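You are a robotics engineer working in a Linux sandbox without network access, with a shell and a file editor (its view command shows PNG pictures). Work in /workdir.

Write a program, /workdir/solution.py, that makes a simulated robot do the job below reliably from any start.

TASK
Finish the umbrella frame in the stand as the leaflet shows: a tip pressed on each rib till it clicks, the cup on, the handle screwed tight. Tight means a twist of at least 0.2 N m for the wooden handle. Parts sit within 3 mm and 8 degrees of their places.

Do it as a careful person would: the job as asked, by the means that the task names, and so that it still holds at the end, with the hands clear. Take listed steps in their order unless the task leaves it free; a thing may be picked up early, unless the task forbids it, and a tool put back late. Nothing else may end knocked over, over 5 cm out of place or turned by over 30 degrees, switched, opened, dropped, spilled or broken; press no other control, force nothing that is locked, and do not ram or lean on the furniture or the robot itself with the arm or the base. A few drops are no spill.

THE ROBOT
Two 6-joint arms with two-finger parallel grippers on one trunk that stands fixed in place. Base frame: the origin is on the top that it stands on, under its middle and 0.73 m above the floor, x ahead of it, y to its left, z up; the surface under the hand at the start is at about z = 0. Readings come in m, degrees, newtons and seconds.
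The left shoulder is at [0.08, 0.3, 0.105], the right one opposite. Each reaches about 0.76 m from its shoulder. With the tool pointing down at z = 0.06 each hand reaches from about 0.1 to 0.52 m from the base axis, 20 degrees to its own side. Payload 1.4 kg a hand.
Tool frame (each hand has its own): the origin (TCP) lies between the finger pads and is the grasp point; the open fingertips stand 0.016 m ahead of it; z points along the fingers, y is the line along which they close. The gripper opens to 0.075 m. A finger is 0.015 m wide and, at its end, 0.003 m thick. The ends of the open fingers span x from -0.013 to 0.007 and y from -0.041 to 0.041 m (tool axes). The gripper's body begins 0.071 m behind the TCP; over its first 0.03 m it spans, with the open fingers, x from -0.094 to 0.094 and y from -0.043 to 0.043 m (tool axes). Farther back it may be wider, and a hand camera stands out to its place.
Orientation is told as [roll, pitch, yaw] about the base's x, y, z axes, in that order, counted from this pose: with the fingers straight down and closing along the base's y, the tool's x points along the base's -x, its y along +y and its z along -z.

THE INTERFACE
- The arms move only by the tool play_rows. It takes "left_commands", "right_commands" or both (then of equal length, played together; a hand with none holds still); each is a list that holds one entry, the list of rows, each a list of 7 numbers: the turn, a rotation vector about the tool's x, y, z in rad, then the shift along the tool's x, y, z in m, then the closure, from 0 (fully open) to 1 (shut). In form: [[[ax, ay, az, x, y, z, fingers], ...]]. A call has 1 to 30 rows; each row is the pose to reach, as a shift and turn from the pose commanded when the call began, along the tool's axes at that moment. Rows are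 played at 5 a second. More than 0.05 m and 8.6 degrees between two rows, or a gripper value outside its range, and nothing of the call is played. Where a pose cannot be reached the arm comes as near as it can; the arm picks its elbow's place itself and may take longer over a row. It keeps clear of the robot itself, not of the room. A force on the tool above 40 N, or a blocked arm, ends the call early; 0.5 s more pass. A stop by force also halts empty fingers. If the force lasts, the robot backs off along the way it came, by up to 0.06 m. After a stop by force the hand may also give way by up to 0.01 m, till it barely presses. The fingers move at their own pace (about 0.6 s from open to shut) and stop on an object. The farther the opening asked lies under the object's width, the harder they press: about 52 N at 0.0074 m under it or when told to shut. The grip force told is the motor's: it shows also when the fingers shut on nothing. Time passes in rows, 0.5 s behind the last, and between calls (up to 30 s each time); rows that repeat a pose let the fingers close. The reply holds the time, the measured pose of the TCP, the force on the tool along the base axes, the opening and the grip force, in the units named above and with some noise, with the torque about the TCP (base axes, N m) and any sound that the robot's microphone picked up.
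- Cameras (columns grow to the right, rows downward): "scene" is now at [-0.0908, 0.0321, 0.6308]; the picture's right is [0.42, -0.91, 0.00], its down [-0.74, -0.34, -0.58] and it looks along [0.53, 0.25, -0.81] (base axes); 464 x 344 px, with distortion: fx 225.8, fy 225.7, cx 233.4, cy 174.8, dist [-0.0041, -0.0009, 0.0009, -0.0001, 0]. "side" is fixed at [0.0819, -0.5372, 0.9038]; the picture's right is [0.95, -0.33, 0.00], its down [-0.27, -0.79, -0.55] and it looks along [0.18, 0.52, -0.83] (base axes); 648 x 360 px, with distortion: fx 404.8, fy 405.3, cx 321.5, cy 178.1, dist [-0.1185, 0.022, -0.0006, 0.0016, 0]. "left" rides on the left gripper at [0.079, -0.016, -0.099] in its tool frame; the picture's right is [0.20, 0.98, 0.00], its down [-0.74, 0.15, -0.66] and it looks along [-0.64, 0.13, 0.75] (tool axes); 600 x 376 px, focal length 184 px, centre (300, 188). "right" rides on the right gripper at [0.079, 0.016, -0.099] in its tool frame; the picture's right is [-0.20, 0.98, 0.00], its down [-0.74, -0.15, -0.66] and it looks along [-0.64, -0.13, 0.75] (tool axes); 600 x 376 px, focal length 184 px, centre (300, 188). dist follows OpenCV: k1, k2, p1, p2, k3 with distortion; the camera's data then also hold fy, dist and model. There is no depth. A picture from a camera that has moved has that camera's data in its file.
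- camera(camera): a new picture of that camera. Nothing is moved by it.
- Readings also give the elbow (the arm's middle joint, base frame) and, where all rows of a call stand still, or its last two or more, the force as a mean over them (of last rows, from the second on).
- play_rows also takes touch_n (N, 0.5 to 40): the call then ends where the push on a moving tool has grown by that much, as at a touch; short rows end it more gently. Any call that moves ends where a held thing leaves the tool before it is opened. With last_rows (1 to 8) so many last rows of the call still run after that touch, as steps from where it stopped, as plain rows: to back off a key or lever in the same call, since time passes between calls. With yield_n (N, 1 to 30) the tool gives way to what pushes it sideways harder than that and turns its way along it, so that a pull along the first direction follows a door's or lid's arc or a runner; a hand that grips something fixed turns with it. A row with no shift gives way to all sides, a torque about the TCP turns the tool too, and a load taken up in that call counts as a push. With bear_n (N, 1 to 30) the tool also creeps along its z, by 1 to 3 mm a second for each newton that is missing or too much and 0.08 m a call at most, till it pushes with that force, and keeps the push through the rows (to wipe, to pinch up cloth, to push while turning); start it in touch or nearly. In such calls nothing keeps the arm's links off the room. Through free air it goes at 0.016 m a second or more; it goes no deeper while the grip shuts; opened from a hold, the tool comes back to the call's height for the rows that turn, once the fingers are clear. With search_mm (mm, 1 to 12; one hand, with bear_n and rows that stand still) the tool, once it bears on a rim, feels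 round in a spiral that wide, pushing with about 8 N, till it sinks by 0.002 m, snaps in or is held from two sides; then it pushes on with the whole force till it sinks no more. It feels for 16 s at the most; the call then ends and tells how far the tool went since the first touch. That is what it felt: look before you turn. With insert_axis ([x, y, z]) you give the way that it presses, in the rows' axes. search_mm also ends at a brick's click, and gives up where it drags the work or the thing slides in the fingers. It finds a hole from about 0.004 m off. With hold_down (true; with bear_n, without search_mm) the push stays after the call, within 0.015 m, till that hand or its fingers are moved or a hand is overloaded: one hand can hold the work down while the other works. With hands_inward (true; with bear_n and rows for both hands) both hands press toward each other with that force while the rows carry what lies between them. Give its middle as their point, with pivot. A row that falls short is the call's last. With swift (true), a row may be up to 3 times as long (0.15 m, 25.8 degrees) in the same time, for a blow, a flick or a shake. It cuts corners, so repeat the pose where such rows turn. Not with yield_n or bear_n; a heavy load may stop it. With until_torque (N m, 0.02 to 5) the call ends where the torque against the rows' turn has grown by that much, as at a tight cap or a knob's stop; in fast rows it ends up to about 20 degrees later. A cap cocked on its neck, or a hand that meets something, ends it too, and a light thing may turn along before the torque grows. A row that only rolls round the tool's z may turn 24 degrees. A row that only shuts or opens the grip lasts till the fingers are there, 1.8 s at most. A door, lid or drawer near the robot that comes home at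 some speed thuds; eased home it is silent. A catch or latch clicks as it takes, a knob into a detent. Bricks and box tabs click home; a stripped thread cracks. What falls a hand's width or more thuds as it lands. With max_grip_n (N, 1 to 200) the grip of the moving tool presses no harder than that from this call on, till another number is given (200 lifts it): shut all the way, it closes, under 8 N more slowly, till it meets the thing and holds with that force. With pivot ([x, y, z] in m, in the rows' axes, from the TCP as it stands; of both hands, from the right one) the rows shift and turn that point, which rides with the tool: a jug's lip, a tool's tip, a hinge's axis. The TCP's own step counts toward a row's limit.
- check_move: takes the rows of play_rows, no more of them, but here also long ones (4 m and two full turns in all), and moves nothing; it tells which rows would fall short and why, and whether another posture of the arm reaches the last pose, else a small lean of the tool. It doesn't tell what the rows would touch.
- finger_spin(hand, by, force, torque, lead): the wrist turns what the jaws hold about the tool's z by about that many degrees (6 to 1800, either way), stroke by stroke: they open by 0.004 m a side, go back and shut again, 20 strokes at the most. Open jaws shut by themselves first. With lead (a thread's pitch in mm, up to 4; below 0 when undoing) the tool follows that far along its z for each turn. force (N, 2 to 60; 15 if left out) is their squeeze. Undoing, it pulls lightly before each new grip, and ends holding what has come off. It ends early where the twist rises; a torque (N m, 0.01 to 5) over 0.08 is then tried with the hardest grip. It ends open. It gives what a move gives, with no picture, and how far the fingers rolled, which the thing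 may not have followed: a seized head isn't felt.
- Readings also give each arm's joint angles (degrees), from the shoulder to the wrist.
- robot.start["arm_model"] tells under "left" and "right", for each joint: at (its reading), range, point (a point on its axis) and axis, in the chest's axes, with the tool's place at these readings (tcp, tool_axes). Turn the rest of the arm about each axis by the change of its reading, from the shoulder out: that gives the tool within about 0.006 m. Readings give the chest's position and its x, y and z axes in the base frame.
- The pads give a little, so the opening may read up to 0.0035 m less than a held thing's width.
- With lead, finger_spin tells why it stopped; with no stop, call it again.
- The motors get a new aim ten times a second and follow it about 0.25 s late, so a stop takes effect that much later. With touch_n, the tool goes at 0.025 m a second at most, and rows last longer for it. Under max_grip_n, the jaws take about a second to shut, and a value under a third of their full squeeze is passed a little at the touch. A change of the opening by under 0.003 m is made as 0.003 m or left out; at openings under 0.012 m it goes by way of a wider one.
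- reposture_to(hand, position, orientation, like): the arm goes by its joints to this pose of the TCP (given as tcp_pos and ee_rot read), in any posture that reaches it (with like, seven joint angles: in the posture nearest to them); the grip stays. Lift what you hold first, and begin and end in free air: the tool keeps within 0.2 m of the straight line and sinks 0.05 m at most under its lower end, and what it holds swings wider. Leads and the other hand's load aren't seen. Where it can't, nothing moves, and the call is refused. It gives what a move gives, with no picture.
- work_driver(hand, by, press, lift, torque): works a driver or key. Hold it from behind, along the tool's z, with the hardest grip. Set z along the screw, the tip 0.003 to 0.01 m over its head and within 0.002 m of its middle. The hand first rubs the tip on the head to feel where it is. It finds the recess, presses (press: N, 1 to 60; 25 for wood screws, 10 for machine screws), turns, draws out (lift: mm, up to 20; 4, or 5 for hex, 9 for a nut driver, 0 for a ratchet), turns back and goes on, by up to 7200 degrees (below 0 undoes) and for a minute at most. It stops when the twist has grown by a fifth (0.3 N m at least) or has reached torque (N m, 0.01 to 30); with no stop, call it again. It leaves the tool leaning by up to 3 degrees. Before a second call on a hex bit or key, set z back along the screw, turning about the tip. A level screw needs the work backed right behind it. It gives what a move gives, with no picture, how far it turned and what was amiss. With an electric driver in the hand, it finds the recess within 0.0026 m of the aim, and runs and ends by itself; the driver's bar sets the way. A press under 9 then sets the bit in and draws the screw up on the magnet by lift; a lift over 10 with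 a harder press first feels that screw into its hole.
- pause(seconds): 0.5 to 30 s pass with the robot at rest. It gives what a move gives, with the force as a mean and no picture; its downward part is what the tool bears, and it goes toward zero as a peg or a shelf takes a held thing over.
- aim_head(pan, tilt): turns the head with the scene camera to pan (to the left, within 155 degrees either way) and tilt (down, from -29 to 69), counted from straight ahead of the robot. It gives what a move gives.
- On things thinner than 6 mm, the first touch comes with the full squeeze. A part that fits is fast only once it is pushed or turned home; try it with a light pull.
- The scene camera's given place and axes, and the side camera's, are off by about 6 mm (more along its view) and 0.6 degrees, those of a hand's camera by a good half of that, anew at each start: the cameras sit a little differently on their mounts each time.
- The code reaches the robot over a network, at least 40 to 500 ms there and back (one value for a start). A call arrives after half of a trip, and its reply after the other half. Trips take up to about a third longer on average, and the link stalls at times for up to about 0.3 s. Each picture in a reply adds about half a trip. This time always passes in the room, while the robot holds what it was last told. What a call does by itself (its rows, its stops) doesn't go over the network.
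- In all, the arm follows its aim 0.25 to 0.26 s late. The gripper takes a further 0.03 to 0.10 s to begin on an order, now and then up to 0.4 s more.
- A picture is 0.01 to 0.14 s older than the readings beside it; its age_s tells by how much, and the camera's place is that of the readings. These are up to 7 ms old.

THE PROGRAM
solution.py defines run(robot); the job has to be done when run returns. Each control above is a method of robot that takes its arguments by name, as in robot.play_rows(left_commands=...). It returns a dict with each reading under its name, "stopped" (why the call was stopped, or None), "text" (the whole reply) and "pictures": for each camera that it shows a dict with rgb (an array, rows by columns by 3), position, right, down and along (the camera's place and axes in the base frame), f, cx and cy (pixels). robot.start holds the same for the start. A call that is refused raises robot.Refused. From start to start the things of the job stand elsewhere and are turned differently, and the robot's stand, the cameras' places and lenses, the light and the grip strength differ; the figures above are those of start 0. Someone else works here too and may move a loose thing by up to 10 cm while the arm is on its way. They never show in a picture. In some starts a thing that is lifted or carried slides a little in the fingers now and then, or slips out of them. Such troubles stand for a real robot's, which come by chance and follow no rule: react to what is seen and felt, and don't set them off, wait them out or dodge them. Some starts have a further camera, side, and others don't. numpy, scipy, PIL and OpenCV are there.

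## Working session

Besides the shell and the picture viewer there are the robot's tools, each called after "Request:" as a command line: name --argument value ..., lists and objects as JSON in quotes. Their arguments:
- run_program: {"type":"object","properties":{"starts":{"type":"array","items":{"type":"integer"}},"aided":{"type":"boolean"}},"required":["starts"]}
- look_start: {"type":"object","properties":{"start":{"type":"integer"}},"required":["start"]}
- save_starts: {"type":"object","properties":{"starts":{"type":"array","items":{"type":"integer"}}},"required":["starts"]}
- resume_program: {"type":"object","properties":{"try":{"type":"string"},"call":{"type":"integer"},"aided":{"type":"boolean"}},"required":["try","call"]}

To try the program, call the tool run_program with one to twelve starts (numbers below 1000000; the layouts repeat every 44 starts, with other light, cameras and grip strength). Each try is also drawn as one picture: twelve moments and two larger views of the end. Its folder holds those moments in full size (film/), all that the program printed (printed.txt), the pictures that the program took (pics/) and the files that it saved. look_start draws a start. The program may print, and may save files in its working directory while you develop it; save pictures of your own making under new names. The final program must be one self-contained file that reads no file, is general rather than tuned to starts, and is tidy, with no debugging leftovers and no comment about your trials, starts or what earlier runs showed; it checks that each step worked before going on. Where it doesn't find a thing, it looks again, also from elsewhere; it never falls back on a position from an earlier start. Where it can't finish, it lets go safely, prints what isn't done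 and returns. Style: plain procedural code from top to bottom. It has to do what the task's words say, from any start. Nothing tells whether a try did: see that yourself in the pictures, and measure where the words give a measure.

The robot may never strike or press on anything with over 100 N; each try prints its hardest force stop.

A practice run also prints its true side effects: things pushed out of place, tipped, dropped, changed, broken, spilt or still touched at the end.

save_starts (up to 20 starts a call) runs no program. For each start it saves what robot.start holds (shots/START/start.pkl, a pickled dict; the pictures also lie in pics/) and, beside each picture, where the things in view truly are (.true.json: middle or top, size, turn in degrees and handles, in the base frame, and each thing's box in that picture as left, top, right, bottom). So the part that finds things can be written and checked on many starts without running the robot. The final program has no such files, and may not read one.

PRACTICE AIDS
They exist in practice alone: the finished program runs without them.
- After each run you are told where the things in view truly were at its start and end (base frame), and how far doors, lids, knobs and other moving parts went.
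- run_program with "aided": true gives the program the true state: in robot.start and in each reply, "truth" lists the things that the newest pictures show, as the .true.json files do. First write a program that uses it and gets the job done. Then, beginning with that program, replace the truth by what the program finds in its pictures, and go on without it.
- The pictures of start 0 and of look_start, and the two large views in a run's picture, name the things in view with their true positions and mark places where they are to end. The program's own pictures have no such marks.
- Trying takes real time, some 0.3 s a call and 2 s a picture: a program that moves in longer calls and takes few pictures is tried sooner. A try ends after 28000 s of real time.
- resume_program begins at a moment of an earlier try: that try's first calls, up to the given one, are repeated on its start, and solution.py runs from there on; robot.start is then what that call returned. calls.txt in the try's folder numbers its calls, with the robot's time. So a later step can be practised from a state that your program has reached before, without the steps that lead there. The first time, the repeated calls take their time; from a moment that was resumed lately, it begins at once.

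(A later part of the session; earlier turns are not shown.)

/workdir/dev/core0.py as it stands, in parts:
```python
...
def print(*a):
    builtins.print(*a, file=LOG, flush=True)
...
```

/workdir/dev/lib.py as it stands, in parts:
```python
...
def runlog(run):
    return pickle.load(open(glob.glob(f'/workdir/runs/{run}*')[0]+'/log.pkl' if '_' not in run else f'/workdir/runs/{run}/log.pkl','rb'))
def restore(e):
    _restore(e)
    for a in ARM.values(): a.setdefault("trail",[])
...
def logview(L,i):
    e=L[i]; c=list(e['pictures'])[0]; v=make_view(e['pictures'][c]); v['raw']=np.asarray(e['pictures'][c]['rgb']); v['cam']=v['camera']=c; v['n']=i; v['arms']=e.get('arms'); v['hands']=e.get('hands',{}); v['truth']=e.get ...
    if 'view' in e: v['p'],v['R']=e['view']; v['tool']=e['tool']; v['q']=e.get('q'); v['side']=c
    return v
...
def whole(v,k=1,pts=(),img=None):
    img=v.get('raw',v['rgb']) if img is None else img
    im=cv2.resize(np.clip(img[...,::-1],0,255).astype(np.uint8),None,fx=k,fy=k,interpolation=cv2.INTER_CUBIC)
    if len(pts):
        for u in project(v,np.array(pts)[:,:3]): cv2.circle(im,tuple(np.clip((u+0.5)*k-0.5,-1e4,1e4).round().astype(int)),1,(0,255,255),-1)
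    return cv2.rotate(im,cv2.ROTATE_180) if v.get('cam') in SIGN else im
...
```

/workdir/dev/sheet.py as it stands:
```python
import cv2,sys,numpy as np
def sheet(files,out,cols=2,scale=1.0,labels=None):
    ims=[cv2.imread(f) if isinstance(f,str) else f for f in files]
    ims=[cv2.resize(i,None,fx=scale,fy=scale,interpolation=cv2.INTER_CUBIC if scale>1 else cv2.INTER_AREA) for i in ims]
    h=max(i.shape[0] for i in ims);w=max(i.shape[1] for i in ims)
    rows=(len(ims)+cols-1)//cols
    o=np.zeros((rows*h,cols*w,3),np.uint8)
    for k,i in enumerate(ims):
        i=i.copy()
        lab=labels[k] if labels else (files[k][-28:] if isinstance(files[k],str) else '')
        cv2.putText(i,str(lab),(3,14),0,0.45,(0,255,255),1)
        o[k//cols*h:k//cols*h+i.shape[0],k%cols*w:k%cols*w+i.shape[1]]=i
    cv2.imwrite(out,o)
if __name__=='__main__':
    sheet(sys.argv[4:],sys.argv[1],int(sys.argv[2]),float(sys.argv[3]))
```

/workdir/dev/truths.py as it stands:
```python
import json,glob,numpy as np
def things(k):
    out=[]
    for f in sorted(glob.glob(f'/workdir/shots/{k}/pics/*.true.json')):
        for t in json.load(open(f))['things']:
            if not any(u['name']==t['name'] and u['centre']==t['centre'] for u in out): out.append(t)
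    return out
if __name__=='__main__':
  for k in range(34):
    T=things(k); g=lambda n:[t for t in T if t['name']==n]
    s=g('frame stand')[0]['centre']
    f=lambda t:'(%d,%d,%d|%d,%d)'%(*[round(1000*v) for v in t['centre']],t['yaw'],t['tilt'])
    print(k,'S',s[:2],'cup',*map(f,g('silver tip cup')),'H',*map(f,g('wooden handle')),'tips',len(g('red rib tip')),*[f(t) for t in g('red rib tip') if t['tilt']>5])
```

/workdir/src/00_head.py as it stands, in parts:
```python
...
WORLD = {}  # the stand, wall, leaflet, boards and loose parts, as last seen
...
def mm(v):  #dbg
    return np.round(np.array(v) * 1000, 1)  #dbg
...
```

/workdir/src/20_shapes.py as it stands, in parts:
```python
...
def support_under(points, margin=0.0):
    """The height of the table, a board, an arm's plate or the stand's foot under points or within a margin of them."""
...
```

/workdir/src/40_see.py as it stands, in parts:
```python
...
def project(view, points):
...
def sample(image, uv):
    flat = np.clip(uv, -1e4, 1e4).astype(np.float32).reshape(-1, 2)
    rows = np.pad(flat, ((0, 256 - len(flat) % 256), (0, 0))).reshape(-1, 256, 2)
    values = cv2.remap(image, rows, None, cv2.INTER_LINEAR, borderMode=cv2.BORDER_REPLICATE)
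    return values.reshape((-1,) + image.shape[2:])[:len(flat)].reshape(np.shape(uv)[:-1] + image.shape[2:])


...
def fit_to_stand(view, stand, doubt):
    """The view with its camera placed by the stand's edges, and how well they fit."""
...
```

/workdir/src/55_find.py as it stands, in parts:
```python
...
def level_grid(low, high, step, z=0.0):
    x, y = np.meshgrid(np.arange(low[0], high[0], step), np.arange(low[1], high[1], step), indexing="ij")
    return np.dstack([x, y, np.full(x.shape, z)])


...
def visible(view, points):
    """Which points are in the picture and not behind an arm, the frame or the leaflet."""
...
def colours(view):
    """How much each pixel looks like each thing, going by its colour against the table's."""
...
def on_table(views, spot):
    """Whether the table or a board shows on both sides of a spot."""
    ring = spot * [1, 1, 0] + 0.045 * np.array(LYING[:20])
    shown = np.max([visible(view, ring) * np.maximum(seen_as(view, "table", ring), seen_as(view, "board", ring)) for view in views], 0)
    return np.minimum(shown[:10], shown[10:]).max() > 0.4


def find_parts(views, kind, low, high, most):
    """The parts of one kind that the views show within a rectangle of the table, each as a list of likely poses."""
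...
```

```bash
cd /workdir; cat src/60_plan.py
```

```text
# ---------------------------------------------------------------- choosing grasps and poses

PAD_POINT, JAW = np.array([-0.001, 0.0, 0.006]), np.array([0.0, 1.0, 0.0])
APPROACH, HOVER = 0.04, 0.016
# Turn of the jaws from square across a part, and the share of its grip's height at which they take it.
# The usual hold comes first; the last ones take it by its ends or by its shank, which serves only to lay it elsewhere.
HOLDS = [(skew, 1.0) for skew in (0, -13, 13, -27, 27, -40, 40, -54, 54, 66, 78, 90, 102, 114)] + [(skew, 0.3) for skew in (0, -27, 27)]
# Shift of the part on the pads, spare opening, clearance of the fingers and merit: from a roomy grasp to a tight one.
GRASPS = ((0.0, 0.02, 0.004, 1.0), (0.0, 0.012, 0.003, 0.8), (0.0, 0.008, 0.0015, 0.5), (0.003, 0.006, 0.0008, 0.25),
          (0.0, 0.0045, 0.0002, 0.12), (0.0045, 0.006, -0.0005, 0.05))


def comfort(side, q, opening, room, held=None, fingers=True):
    """How far a pose is from obstacles and from the joints' ends: 1 at best, under 0 where it can't be taken."""
    free = (slack(q) - 3 * DEG) / (15 * DEG)
    return free if free < 0 else min(1.0, free, (clearance(side, q, opening, room, held, fingers) - 0.003) / 0.012)


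def is_standing(part):
    return part["axis"][2] > 0.75


def grasp_axes(part, skew):
    """Tool axes for taking a part, each with how much it is to be preferred; skew turns the jaws from square across it."""
    axis = part["axis"]
    if abs(axis[2]) > 0.75:
        tilt = turn_onto(UP, axis * np.sign(axis[2]))
        return [(tilt @ rz(yaw * DEG) @ rx(skew * DEG) @ tool_axes(0, lean * DEG), 1 - abs(lean - 28) / 150)
                for yaw in range(0, 360, 15) for lean in (-30, -15, 0, 18, 28, 40) if abs(skew) < 20]
    tilt = turn_onto(heading(yaw_of(axis)), axis) if abs(skew) > 60 else np.eye(3)
    return [(tilt @ rz(yaw_of(axis) + flip + skew * DEG) @ rx(roll * DEG) @ tool_axes(0, lean * DEG), 1 - abs(lean + 5) / 150 - abs(roll) / 50)
            for flip in (0, math.pi) for lean in range(-35, 46, 10) for roll in ((0, -12, 12, -24, 24) if abs(skew) < 20 else (0,))]


def grasp_with(part, share, R, room):
    """The pose with these axes that has the part between the pads and the fingers clear of what is under and around it."""
    by_ends = abs(part["axis"] @ R[:, 1]) > 0.9
    for pad, spare, margin, merit in GRASPS:
        p = (middle_of(part) if by_ends else point_of(part, share * SHAPES[part["kind"]]["grip"][0])) - R @ (PAD_POINT + [pad, 0, 0])
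        x, y, z, r = part_balls(in_tool(part, p, R)).T
        between = (x - r < 0.007) & (x + r > -0.015) & (z - r < 0.016)
        low, high = (y - r)[between].min(), (y + r)[between].max()
        p, opening = p + R[:, 1] * (low + high) / 2, min(high - low + spare, WIDEST)
        balls = np.vstack([fingers_at(p, R, opening), fingers_at(p, R, high - low - 0.002)])
        rise = (support_under(balls[:, :3], balls[:, 3] + margin) + balls[:, 3] - balls[:, 2]).max()
        x, _, z = PAD_POINT + [pad, 0, 0] - R[2] * max(rise, 0)
        balls[:, 2] += max(rise, 0)
        if z < 0.0135 and z - 0.0175 < x < 0.0045 and min(gap(balls, room), apart(balls, BODY)) > margin:
            return dict(p=p + UP * max(rise, 0), R=R, opening=opening, touches=rise > -0.001, merit=merit)
    return None


def picks(part, holds=HOLDS[:1]):
    """The ways in which the arms can pick a part up."""
    around, room, found = obstacles(part, floor=False), obstacles(part), []
    for skew, share, R, liking in [(*hold, *axes) for hold in holds for axes in grasp_axes(part, hold[0])]:
        sides = [side for side in SIGN if slack(joints_for(side, grip_point(part), R)) > 0 and (share == 1 or not is_standing(part))]
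        grasp = sides and grasp_with(part, share, R, around)
        for side in sides if grasp else ():
            low = comfort(side, joints_for(side, grasp["p"], R), grasp["opening"], room, fingers=False)
            for back in (UP, unit(UP * 0.3 - R[:, 2])) if low > 0 else ():
                high = comfort(side, joints_for(side, grasp["p"] + back * APPROACH, R), grasp["opening"], room)
                if high > 0 and gap(fingers_at(grasp["p"] + back * 0.015, R, grasp["opening"]), around) > 0:
                    failures = sum(old["side"] == side and norm(old["p"] - grasp["p"]) < 0.015 and norm(rotvec(old["R"].T @ R)) < 17 * DEG
                                   for old in WORLD["failed"])
                    merit = liking * (1 - abs(math.sin(2 * skew * DEG)) * 0.6) * (0.1 + min(low, high, grasp["merit"])) * 0.3 ** failures
                    found.append(dict(grasp, part=part, side=side, back=back, skew=skew if share == 1 else 90, merit=merit))
                    break
    return found


def lean_of(held):
    """How far the tool leans when it holds this part upright."""
    return math.atan2(-held["axis"][0], -held["axis"][2])


def usual_hold(kind, lean):
    """A part in the tool's frame, held so that it is upright when the tool leans by this much."""
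    axis = tool_axes(0, lean)[2]
    return dict(kind=kind, axis=axis, base=PAD_POINT + [0, 0, 0.003] - axis * SHAPES[kind]["grip"][0])


def over(held, target, yaw, height):
    """The tool pose that holds a part upright on a target's axis, its lower end at this height."""
    R = tool_axes(yaw, lean_of(held))
    R = turn_onto(R @ held["axis"], UP) @ R
    return top_of(target) * [1, 1, 0] + UP * height - R @ held["base"], R


def installs(side, held, target):
    """The headings under which an arm can put what it holds onto a target, with their merits, the best first."""
    shape, room, found = SHAPES[held["kind"]], obstacles(target), []
    for yaw in np.radians(np.arange(0, 360, 12)):
        low, high = (joints_for(side, *over(held, target, yaw, z)) for z in (shape["seat"], top_of(target)[2] + APPROACH))
        if min(slack(low), slack(high)) > 0:
            merit = min(comfort(side, q, shape["grip"][1] + 0.012, room) for q in (low, high))
            if merit > 0 and held["kind"] == "tip":
                pressed = bearing(side, low, grip_point(held), -26 * UP)
                merit = min(merit, 0.5 + slack(pressed) / (20 * DEG), 0.5 + apart(arm_balls(side, pressed, 0.0)[:HAND_BALLS + 8], BODY) / 0.04)
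            if merit > 0:
                found.append((merit + 0.2 * min(slack(low), 0.6) - 0.1 * abs(low[4] - math.pi / 2) * min(merit, 1), yaw))
    return sorted(found, reverse=True)


def install_merit(side, held, target):
    """The best merit of installing a part that is held about like this."""
    step = round(lean_of(held) / (10 * DEG))
    key = (side, held["kind"], step, target, len(WORLD["tipped"]))
    if key not in WORLD["installs"]:
        WORLD["installs"][key] = max([0.0] + [merit for merit, _ in installs(side, usual_hold(held["kind"], step * 10 * DEG), target)])
    return WORLD["installs"][key]


def open_targets(kind):
    """Where a part may go next: the first four tips go on neighbouring ribs."""
    if kind != "tip":
        return ["stud"]
    done = WORLD["tipped"]
    return [k for k in range(8) if k not in done and (not 0 < len(done) < 4 or {(k - 1) % 8, (k + 1) % 8} & done)]


def hardness(target):
    """How hard it would be to put the tips that lie on the table onto a rib; they are held from the side."""
    held = usual_hold("tip", 80 * DEG)
    ease = [install_merit("left" if part["base"][1] > -0.05 else "right", held, target) for part in WORLD["parts"]
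            if part["kind"] == "tip" and not is_standing(part) and target != "stud"]
    return 1 - float(np.minimum(ease, 1).mean()) if ease else 0.0


def direct_merit(pick):
    """How good a pick is for taking its part straight to the frame; 0 where that can't be done."""
    held = in_tool(pick["part"], pick["p"], pick["R"])
    return (abs(pick["skew"]) < 20) * pick["merit"] * min(1.0, max(install_merit(pick["side"], held, target) for target in open_targets(held["kind"])))


def unlike(options, most):
    """The first so many options, leaving out those that hold the tool much as an earlier one does."""
    kept = []
    for option in options:
        if len(kept) < most and all(other["side"] != option["side"] or norm(rotvec(other["R"].T @ option["R"])) > 14 * DEG for other in kept):
            kept.append(option)
    return kept


def best_picks(parts):
    """The best picks among these parts: first those that lead straight to the frame, and standing parts before lying ones."""
    def rank(pick):
        return -pick["value"] * (1 + 3 * is_standing(pick["part"])) * min(1.0, pick["part"]["score"] / 0.4) ** 4

    found = []
    for part in parts:
        for holds in (HOLDS[:1], HOLDS[1:]):
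            options = [dict(pick, value=max(direct_merit(pick), 0.2 * pick["merit"])) for pick in picks(part, holds)]
            found += options
            if any(pick["value"] > 0.5 for pick in options):
                break
    return unlike(sorted(found, key=rank), 12)


def pushes(part):
    """Ways to push a part into the open with the shut fingers, the best first."""
    room, balls, middle, ways, found = obstacles(part), part_balls(part), middle_of(part), [], []
    floor = float(support_under(balls[:, :3]).min())
    for way in map(heading, np.arange(12) * math.pi / 6):
        course = middle * [1, 1, 0] + np.outer((0.015, 0.03, 0.045, 0.06), way) + UP * (floor + 0.005)
        if gap(np.c_[course, np.full(4, 0.002)], room) > 0:
            above = np.array([[*course[-1, :2], 0.06, 0.0]])
            reach = min(norm(course[-1] - arm_base(side)) for side in SIGN)
            ways.append((min(gap(above, room), apart(above, BODY)) / 0.06 - 4 * abs(reach - 0.33) + 0.2 * RANDOM.random(), way))
    for yaw, lean, spin in itertools.product(np.radians(np.arange(0, 360, 20)), (0, 0.4, 0.75, 1.0), np.arange(4) * math.pi / 2):
        R = tool_axes(yaw, lean) @ rz(spin)
        fingers = fingers_at(0 * UP, R, 0.0)
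        lowest = fingers[(fingers[:, 2] - fingers[:, 3]).argmin()]
        at = middle * [1, 1, 0] - lowest[:3] + UP * (floor + lowest[3] + 0.002)
        sides = [side for side in SIGN if slack(joints_for(side, at, R)) > 0]
        for openness, way in ways if sides else ():
            first = next(p for p in at - np.outer(np.arange(0.008, 0.2, 0.003), way) if apart(fingers + np.r_[p, 0], balls) > 0.004)
            stops = [first + UP * APPROACH, first, first + way * 0.025, first + way * 0.05]
            for side in sides if min(gap(fingers + np.r_[p, 0], room) for p in stops) > 0.001 else ():
                merit = min(comfort(side, joints_for(side, p, R), 0.0, room, fingers=False) for p in stops)
                if merit > 0:
                    merit = openness + 0.5 * merit - 0.3 * lean - 10 * norm(first - at)
                    found.append(dict(side=side, R=R, first=first, last=stops[-1], merit=merit))
    return unlike(sorted(found, key=lambda push: -push["merit"]), 20)


def set_downs(side, held, picked):
    """Tool poses that lay the held part on a free spot of the table about as it was picked, with their merits, the best first."""
    axis, room, found = picked @ held["axis"], obstacles(), []
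    top = axis if axis[2] > 0.75 else unit(np.cross(axis, picked[:, 1] if abs(held["axis"][1]) < 0.9 else np.cross(UP, axis)))
    level = turn_onto(top * np.sign(top[2]), UP) @ picked
    for tried in range(900):
        if tried == 600 and found:
            break
        spot = np.array([RANDOM.uniform(0.12, 0.55), RANDOM.uniform(-0.42, 0.42), 0.0])
        R = rz(RANDOM.uniform(0, 2 * math.pi)) @ (level if tried < 600 else picked)
        if support_under(spot, 0.055) == 0 and gap(np.array([[*spot[:2], 0.06, 0.05]]), room) > 0:
            p = spot - R @ middle_of(held) + UP * resting(held["kind"], R @ held["axis"], spot[None])[0]
            merit = min(comfort(side, joints_for(side, p + UP * z, R), 0.05, room, fingers=False) for z in (0.005, APPROACH))
            if merit > 0.2:
                found.append((merit - 0.5 * norm(spot - tool(side)[0]), p, R))
    found = sorted(found, key=lambda f: -f[0])[:40]
    return sorted(((0.1 * merit + max([0.0, *map(direct_merit, picks(in_world(held, p, R)))]), p, R) for merit, p, R in found), key=lambda f: -f[0])


def watch_merit(side, q, target, points):
    """How well this arm's camera would see points of what the other hand holds, across that hand's own view."""
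    view = dict(view_from(side, q, joints_now(OTHER[side])), target=target)
    eye, (p, R) = view["p"], tool(OTHER[side])
    cross = norm(np.cross(unit((points[0] - eye) * [1, 1, 0]), unit((points[0] - p - R @ ARM[OTHER[side]]["mount"][0]) * [1, 1, 0])))
    stand = visible(view, stand_sites(eye - WORLD["stand"])[::4, :3] + WORLD["stand"] + unit(eye - WORLD["stand"]) * 0.02).mean()
    return visible(view, points).mean() ** 2 * min(1.0, stand / 0.6) ** 2 * (0.3 + 0.7 * cross) * 0.16 / max(norm(points[0] - eye), 0.16)


def watch_poses(side, target, points):
    """Joint values from which an arm can watch these points and leaves the other room to press, with their merits, the best first."""
    other, here = OTHER[side], joints_now(side)
    solids, balls = obstacles(arm=other)
    pressing = [arm_balls(other, bearing(other, joints_now(other), 0 * UP, -force * UP), 0.0)[:HAND_BALLS + 2] for force in (0, 7, 14)]
    room, found = (solids, np.vstack([balls, np.vstack(pressing) + [0, 0, -0.015, 0.008]])), []
    if ARM[side]["opening"] == WIDEST and clearance(side, here, WIDEST, room) > 0.01:
        found.append((1.2 * watch_merit(side, here, target, points), here))
    for bearing_to, far, rise, aside, lean in itertools.product(np.radians(np.arange(0, 360, 20)), (0.15, 0.19, 0.24), (0.2, 0.5),
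                                                                (-0.6, 0, 0.6), (0.55, 0.85)):
        R = tool_axes(bearing_to + aside, lean)
        eye = points[0] - far * (math.cos(rise) * heading(bearing_to) - math.sin(rise) * UP)
        q = joints_for(side, eye - R @ ARM[side]["mount"][0], R)
        if slack(q) > 5 * DEG and clearance(side, q, WIDEST, room) > 0.014:
            found.append((watch_merit(side, q, target, points), q))
    return sorted(found, key=lambda f: -f[0])
```

```bash
cd /workdir; cat src/65_pick.py
```

```text
# ---------------------------------------------------------------- picking up and setting down

def still_held(side):
    """Whether the fingers hold anything; if not, the part counts as lost."""
    if ARM[side]["held"] and LINK["reply"][side + "_grip_width"] < 0.003:
        log("   LOST", side, mm(tool(side)[0]))  #dbg
        ARM[side]["held"], WORLD["lost"] = None, tool(side)[0]
        calibrate(side)
    return ARM[side]["held"] is not None


def look_again(side, part, reach, level=None):
    """A part's place across the line of sight, or on a known level, as the hand that is to take it sees it; None if it isn't there."""
    view = look(side)
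    axes = turn_onto(UP, middle_of(part) - view["p"])
    across = level_grid((-reach, -reach), (reach * 1.01, reach * 1.01), 0.001).reshape(-1, 3) @ axes.T
    found, scores = track([view], [part], across, (0.002, 0.002, 0.02, 0.1))
    sight, clear = unit(grip_point(found) - view["p"]), scores[0] > 0.08 and shows(view, found) > 0.2
    beyond = sight @ (grip_point(found) - grip_point(part)) if level is None or sight[2] > -0.5 else (grip_point(found)[2] - level) / sight[2]
    found["base"] = found["base"] - beyond * sight
    log("      again", show(found), np.round(scores, 2), "moved", mm(grip_point(found) - grip_point(part)))  #dbg
    return found if clear else None


def touch_down(side, height):
    """Lowers the tool to where it should touch, and on in steps that outweigh the joints' friction till it rests; then eases the push."""
    step, push = 0.002 + 0.03 * norm(tool(side)[0] - arm_base(side)) ** 2, 0.0
    for down in (max(tool(side)[0][2] - height, 0.0) + 0.004, step, step, step):
        before = tool(side)[0][2]
        if not creep(side, -UP * down):
            return False
        sunk = before - tool(side)[0][2]
        push += down - sunk
        log("      touch", mm(down), mm(sunk), LINK["reply"][side + "_wrist_force"])  #dbg
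        if sunk < 0.25 * down or tool(side)[0][2] < height - 0.012:
            break
    return creep(side, UP * 0.85 * max(push, 0.001))


def come_down(side, p, R, back, floor=None):
    """Lowers the tool onto a place; where it is to touch the table with its origin at a floor height, that corrects the arm's offsets."""
    if not (slide(side, p + back * 0.024, R) and settle(side, p + back * 0.012, R, 0.001, 4, back)):
        return False
    if floor is None or back[2] < 1:
        if not creep(side, p - tool(side)[0]):
            return False
    if floor is not None:
        if not touch_down(side, p[2]):
            return False
        log("      come down", True, mm(tool(side)[0] - [*p[:2], floor]), LINK["reply"][side + "_wrist_force"])  #dbg
        if tool(side)[0][2] - floor < 0.008:
            ARM[side]["cal"][8] -= tool(side)[0][2] - floor
    return True


def close_on(pick):
    """Brings the fingers round a part, checks by a picture that it is between the pads, and shuts them; returns what they hold."""
    side, R, offset = pick["side"], pick["R"], pick["p"] - grip_point(pick["part"])
    floor, level = (pick["p"][2], grip_point(pick["part"])[2]) if pick["touches"] else (None, None)
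    part = look_again(side, pick["part"], 0.01)
    for allowed in np.array([0.0025, 0.003, 0.004]) * (1 if pick["part"]["kind"] == "tip" else 1.5):
        part = part and come_down(side, grip_point(part) + offset, R, pick["back"], floor) and look_again(side, part, 0.006, level)
        if not part:
            break
        miss = (tool(side)[0] - offset - grip_point(part)) @ R
        log("      between: miss", mm(miss))  #dbg
        if max(math.hypot(miss[0], miss[2]), abs(miss[1])) < allowed:
            held = dict(squared(in_tool(part, *tool(side))), trust=0.3 if is_standing(part) else 0.2)
            return held if grip(side, 0.0, max_grip_n=20 if part["kind"] == "cup" else 200) > 0.004 else None
        slide(side, tool(side)[0] + pick["back"] * 0.018, R)
    return None


def turned(held, turn):
    """A part turned about where it is gripped."""
    axis = rot(turn) @ held["axis"]
    return dict(held, axis=axis, base=grip_point(held) - axis * SHAPES[held["kind"]]["grip"][0])


def squared(held):
    """A part as the shut pads set it: in their middle and square to them, or for a tip on its round end only a little more so."""
    skew = math.asin(held["axis"][1])
    if abs(skew) > 64 * DEG:
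        return held
    held = turned(held, unit(np.cross(JAW, held["axis"])) * skew * (0.3 if held["kind"] == "tip" else 0.9))
    return dict(held, base=held["base"] - JAW * grip_point(held))


def reach_for(pick):
    """Brings the open hand over a part, if it can go on down from there; tells whether it arrived."""
    log("PICK", show(pick["part"]), pick["side"], "merit %.2f direct %.2f" % (pick["merit"], direct_merit(pick)), "skew", pick["skew"], "lean", round(lean_of(in_tool(pick["part"], pick["p"], pick["R"])) / DEG), "open", mm(pick["opening"]), "back", pick["back"][2] == 1)  #dbg
    start, low = (joints_for(pick["side"], pick["p"] + pick["back"] * far, pick["R"]) for far in (APPROACH, 0))
    arrived = travel(pick["side"], start, pick["opening"], [low])
    if not arrived:
        WORLD["failed"].append(pick)
    return arrived


def pick_up(pick):
    """Takes the part under the hand and lifts it; tells whether the hand then holds it."""
    side, arm = pick["side"], ARM[pick["side"]]
    arm["held"], arm["picked"] = close_on(pick), pick
    if arm["held"]:
        WORLD["parts"] = [part for part in WORLD["parts"] if part is not pick["part"]]
    elif arm["opening"] == 0:
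        grip(side, pick["opening"])
    p, R = tool(side)
    if p[2] < pick["p"][2] + 0.01:
        slide(side, p + UP * 0.014, R)
    slide(side, pick["p"] + pick["back"] * APPROACH, R)
    calibrate(side)
    if not still_held(side):
        WORLD["failed"].append(pick)
    return still_held(side)


def set_down(side):
    """Lays the held part on a free spot of the table, or else where it came from, and lets go; tells whether the hand is then empty."""
    arm, pick = ARM[side], ARM[side]["picked"]
    for merit, p, R in set_downs(side, arm["held"], pick["R"])[:8] + [(0.0, pick["p"], pick["R"])]:
        log("   SET DOWN", side, round(merit, 2), mm(p))  #dbg
        if travel(side, joints_for(side, p + UP * APPROACH, R), then=[joints_for(side, p, R)]) and still_held(side):
            slide(side, p + UP * 0.012, R)
            touch_down(side, p[2])
            if still_held(side):
                WORLD["parts"].append(dict(in_world(arm["held"], p, R), score=0.7))
                arm["held"] = None
                grip(side, min(WIDEST, LINK["reply"][side + "_grip_width"] + 0.012))
                slide(side, p + UP * APPROACH, R)
        if not still_held(side):
            return True
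    return False


def nudge(part):
    """Pushes a part that the fingers can't get round a little way into the open; tells whether that was done."""
    for push in pushes(part):
        side, R, first, last = (push[key] for key in ("side", "R", "first", "last"))
        log("NUDGE", show(part), side, round(push["merit"], 2), mm(last - first))  #dbg
        if travel(side, joints_for(side, first + UP * APPROACH, R), 0.0, [joints_for(side, p, R) for p in (first, last)]):
            if come_down(side, first - UP * 0.002, R, UP, first[2] - 0.002) and slide(side, last, R, step=0.005):
                part["base"] = part["base"] + 0.8 * (last - first)
            slide(side, tool(side)[0] + UP * APPROACH, R)
            calibrate(side)
            return True
    return False
```

```bash
cd /workdir/dev; cat > f5.py <<'EOF'
from lib import *
L = runlog('039_start26')
_mp = match_part
def match_part(views, images, kind, seed):
    poses = _mp(views, images, kind, seed)
    print('   seed', mm(seed), round(poses[0]['score'], 2), on_table(views, seed))
    return poses
print([ (i, e['tag']) for i, e in enumerate(L) if e['tag'].startswith('picture') and 'scene' in e['pictures']])
for i in (48, 492):
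    restore(L[i + 1]); v = logview(L, i); v, sc = fit_to_stand(v, WORLD['stand'], (0.007, 0.011))
    print(i, mm(WORLD['stand']), WORLD.get('leaflet'))
    find_parts([v], 'cup', np.array([-0.05, -0.55]), np.array([WORLD["wall"], 0.6]), 1)
EOF
python3 f5.py
```

```text
[(10, 'picture scene'), (48, 'picture scene'), (492, 'picture scene'), (513, 'picture scene')]
48 [391.1  20.8   0. ] (array([ 0.5401, -0.0328,  0.    ]), -0.03490658503988659)
492 [391.1  20.8   0. ] (array([ 0.5401, -0.0328,  0.    ]), -0.03490658503988659)
```

```bash
cd /workdir; cat src/20_shapes.py | sed -n 1,200p
```

```text
# ---------------------------------------------------------------- the things' shapes

# The stand, about the middle of its foot.
FOOT_R, FOOT_H = 0.072, 0.014
RING_OUT, RING_IN, RING_TOP, RING_BOTTOM = 0.0667, 0.0528, 0.1567, 0.1512
RIB_CIRCLE, RIB_R, RIB_TOP = 0.06, 0.0013, 0.185
POST_CIRCLE, POST_R = 0.063, 0.0028
SHAFT_R, STUD_TOP = 0.0037, 0.21

# The parts are turned bodies. Heights count along the axis from the end that goes onto the frame.
# profile: (height, radius) in mm; rims: height, radius and the way the end faces; fill: balls (height, radius) that fill it;
# grip: height and width where the fingers take it; mouth: where its hole begins.
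# On the frame, a part that is lower than caught has its rib or the stud in the hole, and at seat it is home.
SHAPES = {
    "tip": dict(profile=[(0, 4.3), (11.8, 4.3), (16.2, 3.3), (17.2, 4.06), (18.6, 5.07), (20.2, 5.61), (22.2, 5.61), (23.8, 5.07),
                         (25.2, 4.06), (26.3, 2.55), (26.9, 0.9)],
                rims=[], fill=[(0.003, 0.0046), (0.008, 0.0046), (0.013, 0.0046), (0.0212, 0.0058)],
                height=0.027, grip=(0.0212, 0.0114), mouth=0.0, caught=0.1838, seat=0.173),
    "cup": dict(profile=[(0, 19), (15, 19), (16, 18.5)],
                rims=[(0.016, 0.0187, 1), (0.016, 0.0039, 1)], fill=[(0.008, 0.02)],
                height=0.016, grip=(0.009, 0.038), mouth=0.015, caught=0.182, seat=0.1785),
    "handle": dict(profile=[(0, 13.2), (20, 13.2), (28, 13.7), (36, 14.8), (44, 15.7), (50, 15.9), (55.5, 15.3), (62, 10.9)],
                   rims=[(0.0, 0.0132, -1), (0.0, 0.0044, -1), (0.062, 0.0109, 1)],
                   fill=[(0.01, 0.0138), (0.018, 0.0138), (0.027, 0.014), (0.037, 0.0152), (0.047, 0.016)],
                   height=0.062, grip=(0.046, 0.0315), mouth=0.0, caught=0.203, seat=0.1945),
}
BOARD_SIZES, BOARD_TOP = ((0.2, 0.12), (0.15, 0.08)), 0.012
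LEAFLET_WIDTH, LEAFLET_DEPTH, LEAFLET_HEIGHT, LEAFLET_LEAN = 0.42, 0.2, 0.268, 26 * DEG


def finger_balls():
    """Balls (x, y beyond the pad, z, radius) that fill a finger, in tool axes."""
    balls = []
    for z, thick in ((0.0145, 0.003), (0.009, 0.0036), (0.002, 0.0046), (-0.006, 0.006), (-0.015, 0.008),
                     (-0.026, 0.013), (-0.04, 0.02), (-0.055, 0.024)):
        front, back = 0.0065 - thick / 2, -0.002 - (0.0145 - z) * 1.02 + 0.6 * (thick - 0.003) * (z > -0.05)
        balls += [(x, thick / 2, z, thick / 2) for x in np.linspace(front, back, 2 + int((front - back) / 0.013))]
    return np.array(balls)


FINGER = finger_balls()
PALM = np.array([(x, y, -0.074, 0.017) for x in (-0.081, -0.044, -0.007) for y in (-0.035, 0, 0.035)]
                + [(-0.044, 0, z, 0.036) for z in (-0.105, -0.135, -0.17)]
                + [(x, 0.016 * x / 0.08, -0.113 + 0.07 * x, 0.009) for x in (0.0, 0.016, 0.032, 0.048, 0.064)]
                + [(0.087, y, -0.106, 0.018) for y in (0.008, 0.024)])
FINGER_BALLS, HAND_BALLS = 2 * len(FINGER), 2 * len(FINGER) + len(PALM)
BODY = np.array([(-0.005 - 0.2 * z, 0, z, 0.05) for z in np.arange(0.08, 0.66, 0.035)] + [(0, 0, 0.0, 0.056)]
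                + [(BASE_X, s * BASE_Y, z, 0.037) for s in (-1, 1) for z in (0.008, 0.03, 0.052)])
PLATES = [dict(centre=arm_base(side), yaw=0.0, size=(0.072, 0.2), top=0.003) for side in SIGN]
RING = np.array([(*(RIB_CIRCLE * heading(a) + UP * 0.154), 0.008) for a in np.arange(40) * math.pi / 20])


def rib_spot(k):
    return RIB_CIRCLE * heading(WORLD["turn"] + k * math.pi / 4)


def post_spots():
    return [POST_CIRCLE * heading(WORLD["turn"] + (k + 0.25) * math.pi / 2) for k in range(4)]


def top_of(target):
    """The upper end of the stud, or of the rib with this number."""
    return WORLD["stand"] + (UP * STUD_TOP if target == "stud" else rib_spot(target) + UP * RIB_TOP)


def seated(kind, target):
    return dict(kind=kind, base=top_of(target) * [1, 1, 0] + UP * SHAPES[kind]["seat"], axis=UP)


def in_tool(part, p, R):
    return dict(kind=part["kind"], base=(part["base"] - p) @ R, axis=part["axis"] @ R)


def in_world(held, p, R):
    return dict(kind=held["kind"], base=p + R @ held["base"], axis=R @ held["axis"])


def part_balls(part):
    fill = np.array(SHAPES[part["kind"]]["fill"])
    return np.c_[part["base"] + fill[:, :1] * part["axis"], fill[:, 1]]


def point_of(part, height):
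    return part["base"] + height * part["axis"]


def middle_of(part):
    return point_of(part, SHAPES[part["kind"]]["height"] / 2)


def grip_point(part):
    return point_of(part, SHAPES[part["kind"]]["grip"][0])


def fingers_at(p, R, opening):
    finger = FINGER + [0, opening / 2, 0, 0]
    both = np.vstack([finger, finger * [1, -1, 1, 1]])
    return np.c_[p + both[:, :3] @ R.T, both[:, 3]]


def arm_balls(side, q, opening, held=None):
    """Balls (x, y, z, radius) that fill an arm: the fingers, the hand, the links, and last what it holds."""
    cal = ARM[side]["cal"]
    shoulder, elbow, wrist, cross, fifth, tcp, R = chain(side, q + cal[:6])
    tcp = tcp + cal[6:9] + R @ cal[9:]
    knuckle = elbow - 0.06 * (rz(-SIGN[side] * q[0]) @ ry(q[1] + q[2]))[:, 0]
    t = np.linspace(0, 1, 6)[:, None]
    links = np.vstack([cross - 0.062 * fifth, (wrist + cross) / 2, wrist + t * (knuckle - wrist), elbow + t * (shoulder - elbow)])
    balls = [fingers_at(tcp, R, opening), np.c_[tcp + PALM[:, :3] * [1, -SIGN[side], 1] @ R.T, PALM[:, 3]],
             np.c_[links + cal[6:9], np.full(len(links), 0.048)]]
    return np.vstack(balls + ([part_balls(in_world(held, tcp, R))] if held else []))


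def solid(normals, points):
    """A convex solid as 14 planes (outward normal, offset)."""
    planes = [np.r_[n, n @ p] for n, p in zip(normals, points)]
    return np.array(planes + planes[:1] * (14 - len(planes)))


def block(centre, yaw, length, width, top):
    a, b = heading(yaw), heading(yaw + math.pi / 2)
    return solid([a, -a, b, -b, UP], [centre + a * length / 2, centre - a * length / 2, centre + b * width / 2, centre - b * width / 2, UP * top])


def cone(centre, radius, flare, top):
    sides = [heading(k * 2 * math.pi / 13) for k in range(13)]
    return solid([unit(n - flare * UP) for n in sides] + [UP], [centre + radius * n for n in sides] + [UP * top])


def leaflet_solid():
    corner, yaw = WORLD["leaflet"]
    back, along = heading(yaw), heading(yaw - math.pi / 2)
    face = -back * math.cos(LEAFLET_LEAN) + UP * math.sin(LEAFLET_LEAN)
    return solid([face, back, -along, along, UP],
                 [corner, corner + back * LEAFLET_DEPTH, corner, corner + along * LEAFLET_WIDTH, UP * LEAFLET_HEIGHT])


def support_under(points, margin=0.0):
    """The height of the table, a board, an arm's plate or the stand's foot under points or within a margin of them."""
    height = FOOT_H * (np.linalg.norm((points - WORLD["stand"])[..., :2], axis=-1) < FOOT_R + margin)
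    for board in WORLD["boards"] + PLATES:
        local = (points - board["centre"]) @ rz(board["yaw"])
        height = np.maximum(height, board["top"] * ((np.abs(local[..., :2]) - np.array(board["size"]) / 2).max(-1) < margin))
    return height


def frame_balls(skip=None):
    """The ribs, the stud and what is already on them; skip names a rib's number or "stud"."""
    balls = [np.array([(*(top_of(k) - UP * d), 0.002) for d in (0.002, 0.008, 0.014, 0.02)]) for k in range(8) if k != skip]
    balls += [part_balls(seated("tip", k)) for k in WORLD["tipped"] if k != skip]
    if skip != "stud":
        balls.append([(*(WORLD["stand"] + UP * z), r) for z, r in ((0.166, 0.008), (0.183, 0.009), (0.196, 0.005), (0.206, 0.005))])
        balls += [part_balls(seated(kind, "stud")) for kind in WORLD["on stud"]]
    return np.vstack(balls)


def board_pegs(board):
    if board["size"] == BOARD_SIZES[0]:
        spots = [(x, y, 0.018, 0.002) for x in (-0.075, -0.025, 0.025, 0.075) for y in (-0.03, 0.03)]
    else:
        spots = [(0.04, 0.0, 0.019, 0.006)]
    return np.array([(*(board["centre"] + rz(board["yaw"]) @ s[:3]), s[3]) for s in spots])


def obstacles(skip=None, floor=True, arm=None):
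    """What there is to keep clear of, as solids and balls: all but skip, with or without the floor, and an arm."""
    stand = WORLD["stand"]
    solids = [cone(stand, 0.014, 0.35, RING_TOP), leaflet_solid(), solid([heading(math.pi)], [heading(0) * WORLD["wall"]])]
    posts = [(*(spot + UP * z), 0.004) for spot in post_spots() for z in np.arange(0.02, 0.15, 0.011)]
    balls = [np.vstack([RING, posts]) + np.r_[stand, 0], frame_balls(skip), *map(board_pegs, WORLD["boards"])]
    balls += [part_balls(part) for part in WORLD["parts"] if part is not skip]
    if floor:
        solids += [solid([UP], [0 * UP]), cone(stand, FOOT_R, 0.0, FOOT_H)]
        solids += [block(b["centre"], b["yaw"], *b["size"], b["top"]) for b in WORLD["boards"] + PLATES]
    if arm:
        whole = arm_balls(arm, joints_now(arm), ARM[arm]["opening"], ARM[arm]["held"])
        balls.append(np.vstack([whole[:FINGER_BALLS:4], whole[FINGER_BALLS:]]) + [0, 0, 0, 0.012])
    return np.array(solids), np.vstack(balls)


def apart(balls, others):
    return float((cdist(balls[:, :3], others[:, :3]) - others[:, 3] - balls[:, 3:]).min())


def gap(balls, room):
    """How far these balls are from the nearest obstacle."""
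    solids, others = room
    to_planes = (balls[:, :3] @ solids[..., :3].reshape(-1, 3).T - solids[..., 3].ravel()).reshape(len(balls), len(solids), -1)
    return min(float((to_planes.max(2) - balls[:, 3:]).min()), apart(balls, others))


def clearance(side, q, opening, room, held=None, fingers=True):
    """How far an arm is from the room; the robot keeps its hands well off its own body, so that distance counts for less."""
    balls = arm_balls(side, q, opening, held)
    own = min(apart(balls[FINGER_BALLS:HAND_BALLS + 8], BODY), apart(balls[:FINGER_BALLS], BODY[:-6]),
              apart(balls[:HAND_BALLS], balls[HAND_BALLS + 8:HAND_BALLS + 14]) + 0.013)
    return min(gap(np.delete(balls, [HAND_BALLS + 12, HAND_BALLS + 13], 0)[0 if fingers else FINGER_BALLS:], room), own / 2.5,
               apart(balls[:FINGER_BALLS], BODY[-6:]))
```

```bash
cd /workdir/dev; cat > f5.py <<'EOF'
from lib import *
L = runlog('039_start26')
for i in (48, 492):
    restore(L[i + 1]); v = logview(L, i); v, sc = fit_to_stand(v, WORLD['stand'], (0.007, 0.011))
    print(i, mm(WORLD['stand']), WORLD['wall'], WORLD['table'])
    low, high = np.array([-0.05, -0.55]), np.array([WORLD["wall"], 0.6])
    grid = level_grid(low, high, 0.005); grid[..., 2] = support_under(grid) + 0.016
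    sh = visible(v, grid); ev = sample(colours(v)['cup'], project(v, grid)) * sh / (sh + 0.2)
    th = cv2.morphologyEx(ev.astype(np.float32), cv2.MORPH_TOPHAT, np.ones((11, 11), np.uint8))
    bl = cv2.GaussianBlur(th, (0, 0), 0.008 / 0.005)
    print(ev.max(), th.max(), bl.max(), grid.reshape(-1, 3)[bl.argmax()])
    im = np.hstack([sh, ev, th, bl])[::-1, ::-1]
    cv2.imwrite('a.png', cv2.resize((im * 255).astype(np.uint8), None, fx=2, fy=2))
EOF
python3 f5.py; P="PLAN|SEARCH|part|board|stand" W=150 ./sm 039 26 0 60
```

```text
48 [391.1  20.8   0. ] 0.7411115173751794 {'scene': array([4.9987, 5.0542, 4.8707], dtype=float32), 'left': array([5.0371, 5.1418, 4.9954], dtype=float32), 'right': array([4.7176, 4.8047, 4.6677], dtype=float32)}
0.8333333333333334 0.8333333 0.6639569 [0.135 0.3   0.016]
492 [391.1  20.8   0. ] 0.7411115173751794 {'scene': array([5.0057, 5.0572, 4.8736], dtype=float32), 'left': array([5.1136, 5.2016, 5.0286], dtype=float32), 'right': array([5.0072, 5.059 , 4.8942], dtype=float32)}
0.8333333333333334 0.8333333 0.6577221 [0.135 0.295 0.016]
[48 60s] board [391. 221. 0.] 0 0.67
[48 60s] board [ 376. -157. 0.] -8 0.78
[48 60s] part tip [366. 252. 26.] yaw 0 tilt 0 s0.82 f0.00 err [-0.3 0.8 -0.5] 0
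[48 60s] part tip [417. 191. 26.] yaw 0 tilt 0 s0.79 f0.00 err [ 0.7 0.2 -0.5] 0
[48 60s] part tip [366. 192. 26.] yaw 0 tilt 0 s0.77 f0.00 err [-50.3 0.8 -0.5] 0
[48 60s] part tip [417. 253. 26.] yaw 0 tilt 0 s0.73 f0.00 err [50.7 2. -0.5] 0
[48 60s] part tip [585. 145. 5.] yaw 144 tilt 87 s0.70 f0.00 err [ 1.3 -0. 0.2] 85
[48 60s] part tip [210. 125. 5.] yaw -108 tilt 87 s0.67 f0.00 err [-43.3 88.2 0.1] 85
[48 60s] part tip [234. 119. 5.] yaw -126 tilt 87 s0.63 f0.00 err [-19.3 82.2 0.2] 85
[48 60s] part tip [254. 38. 5.] yaw 0 tilt 87 s0.25 f0.00 err [0.5 1.2 0.3] 85
[48 60s] part handle [513. -2. 15.] yaw 90 tilt 87 s0.65 f0.00 err [ 0.7 1.4 -0. ] 87
[48 60s] PLAN tip [366. 252. 26.] yaw 0 tilt 0 s0.82 f0.00 err [-0.3 0.8 -0.5] 0 left value 1.01
[54 88s] board moved [-3.5 -0.5 0. ] 0
```

```bash
cd /workdir/dev; cat > f5.py <<'EOF'
from lib import *
import lib
L = runlog('039_start26')
_mp = lib.match_part
def mp(views, images, kind, seed):
    poses = _mp(views, images, kind, seed)
    print('   seed', mm(seed), round(poses[0]['score'], 2), on_table(views, seed))
    return poses
lib.match_part = mp
for i in (48, 492):
    restore(L[i + 1]); v = logview(L, i); v, sc = fit_to_stand(v, WORLD['stand'], (0.007, 0.011))
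    print(i, mm(WORLD['stand']), WORLD.get('leaflet'))
    find_parts([v], 'cup', np.array([-0.05, -0.55]), np.array([WORLD["wall"], 0.6]), 1)
cv2.imwrite('a.png', np.hstack([whole(v, 2), whole(v, 2, img=np.dstack([colours(v)['cup'] * 255] * 3))]))
EOF
python3 f5.py
```

```text
48 [391.1  20.8   0. ] (array([ 0.5401, -0.0328,  0.    ]), -0.03490658503988659)
   seed [ 525. -395.   16.] 0.31 False
   seed [535. -75.  16.] 0.29 False
   seed [ 525. -365.   16.] 0.32 False
   seed [535. -95.  16.] 0.28 False
   seed [ 535. -115.   16.] 0.29 False
   seed [ 525. -345.   16.] 0.31 False
   seed [135. 300.  16.] 0.23 False
492 [391.1  20.8   0. ] (array([ 0.5401, -0.0328,  0.    ]), -0.03490658503988659)
   seed [ 525. -390.   16.] 0.32 False
   seed [ 525. -365.   16.] 0.32 False
   seed [535. -80.  16.] 0.37 False
   seed [ 535. -100.   16.] 0.31 False
   seed [ 535. -120.   16.] 0.31 False
   seed [ 525. -345.   16.] 0.3 False
   seed [140. 300.  16.] 0.3 False
```

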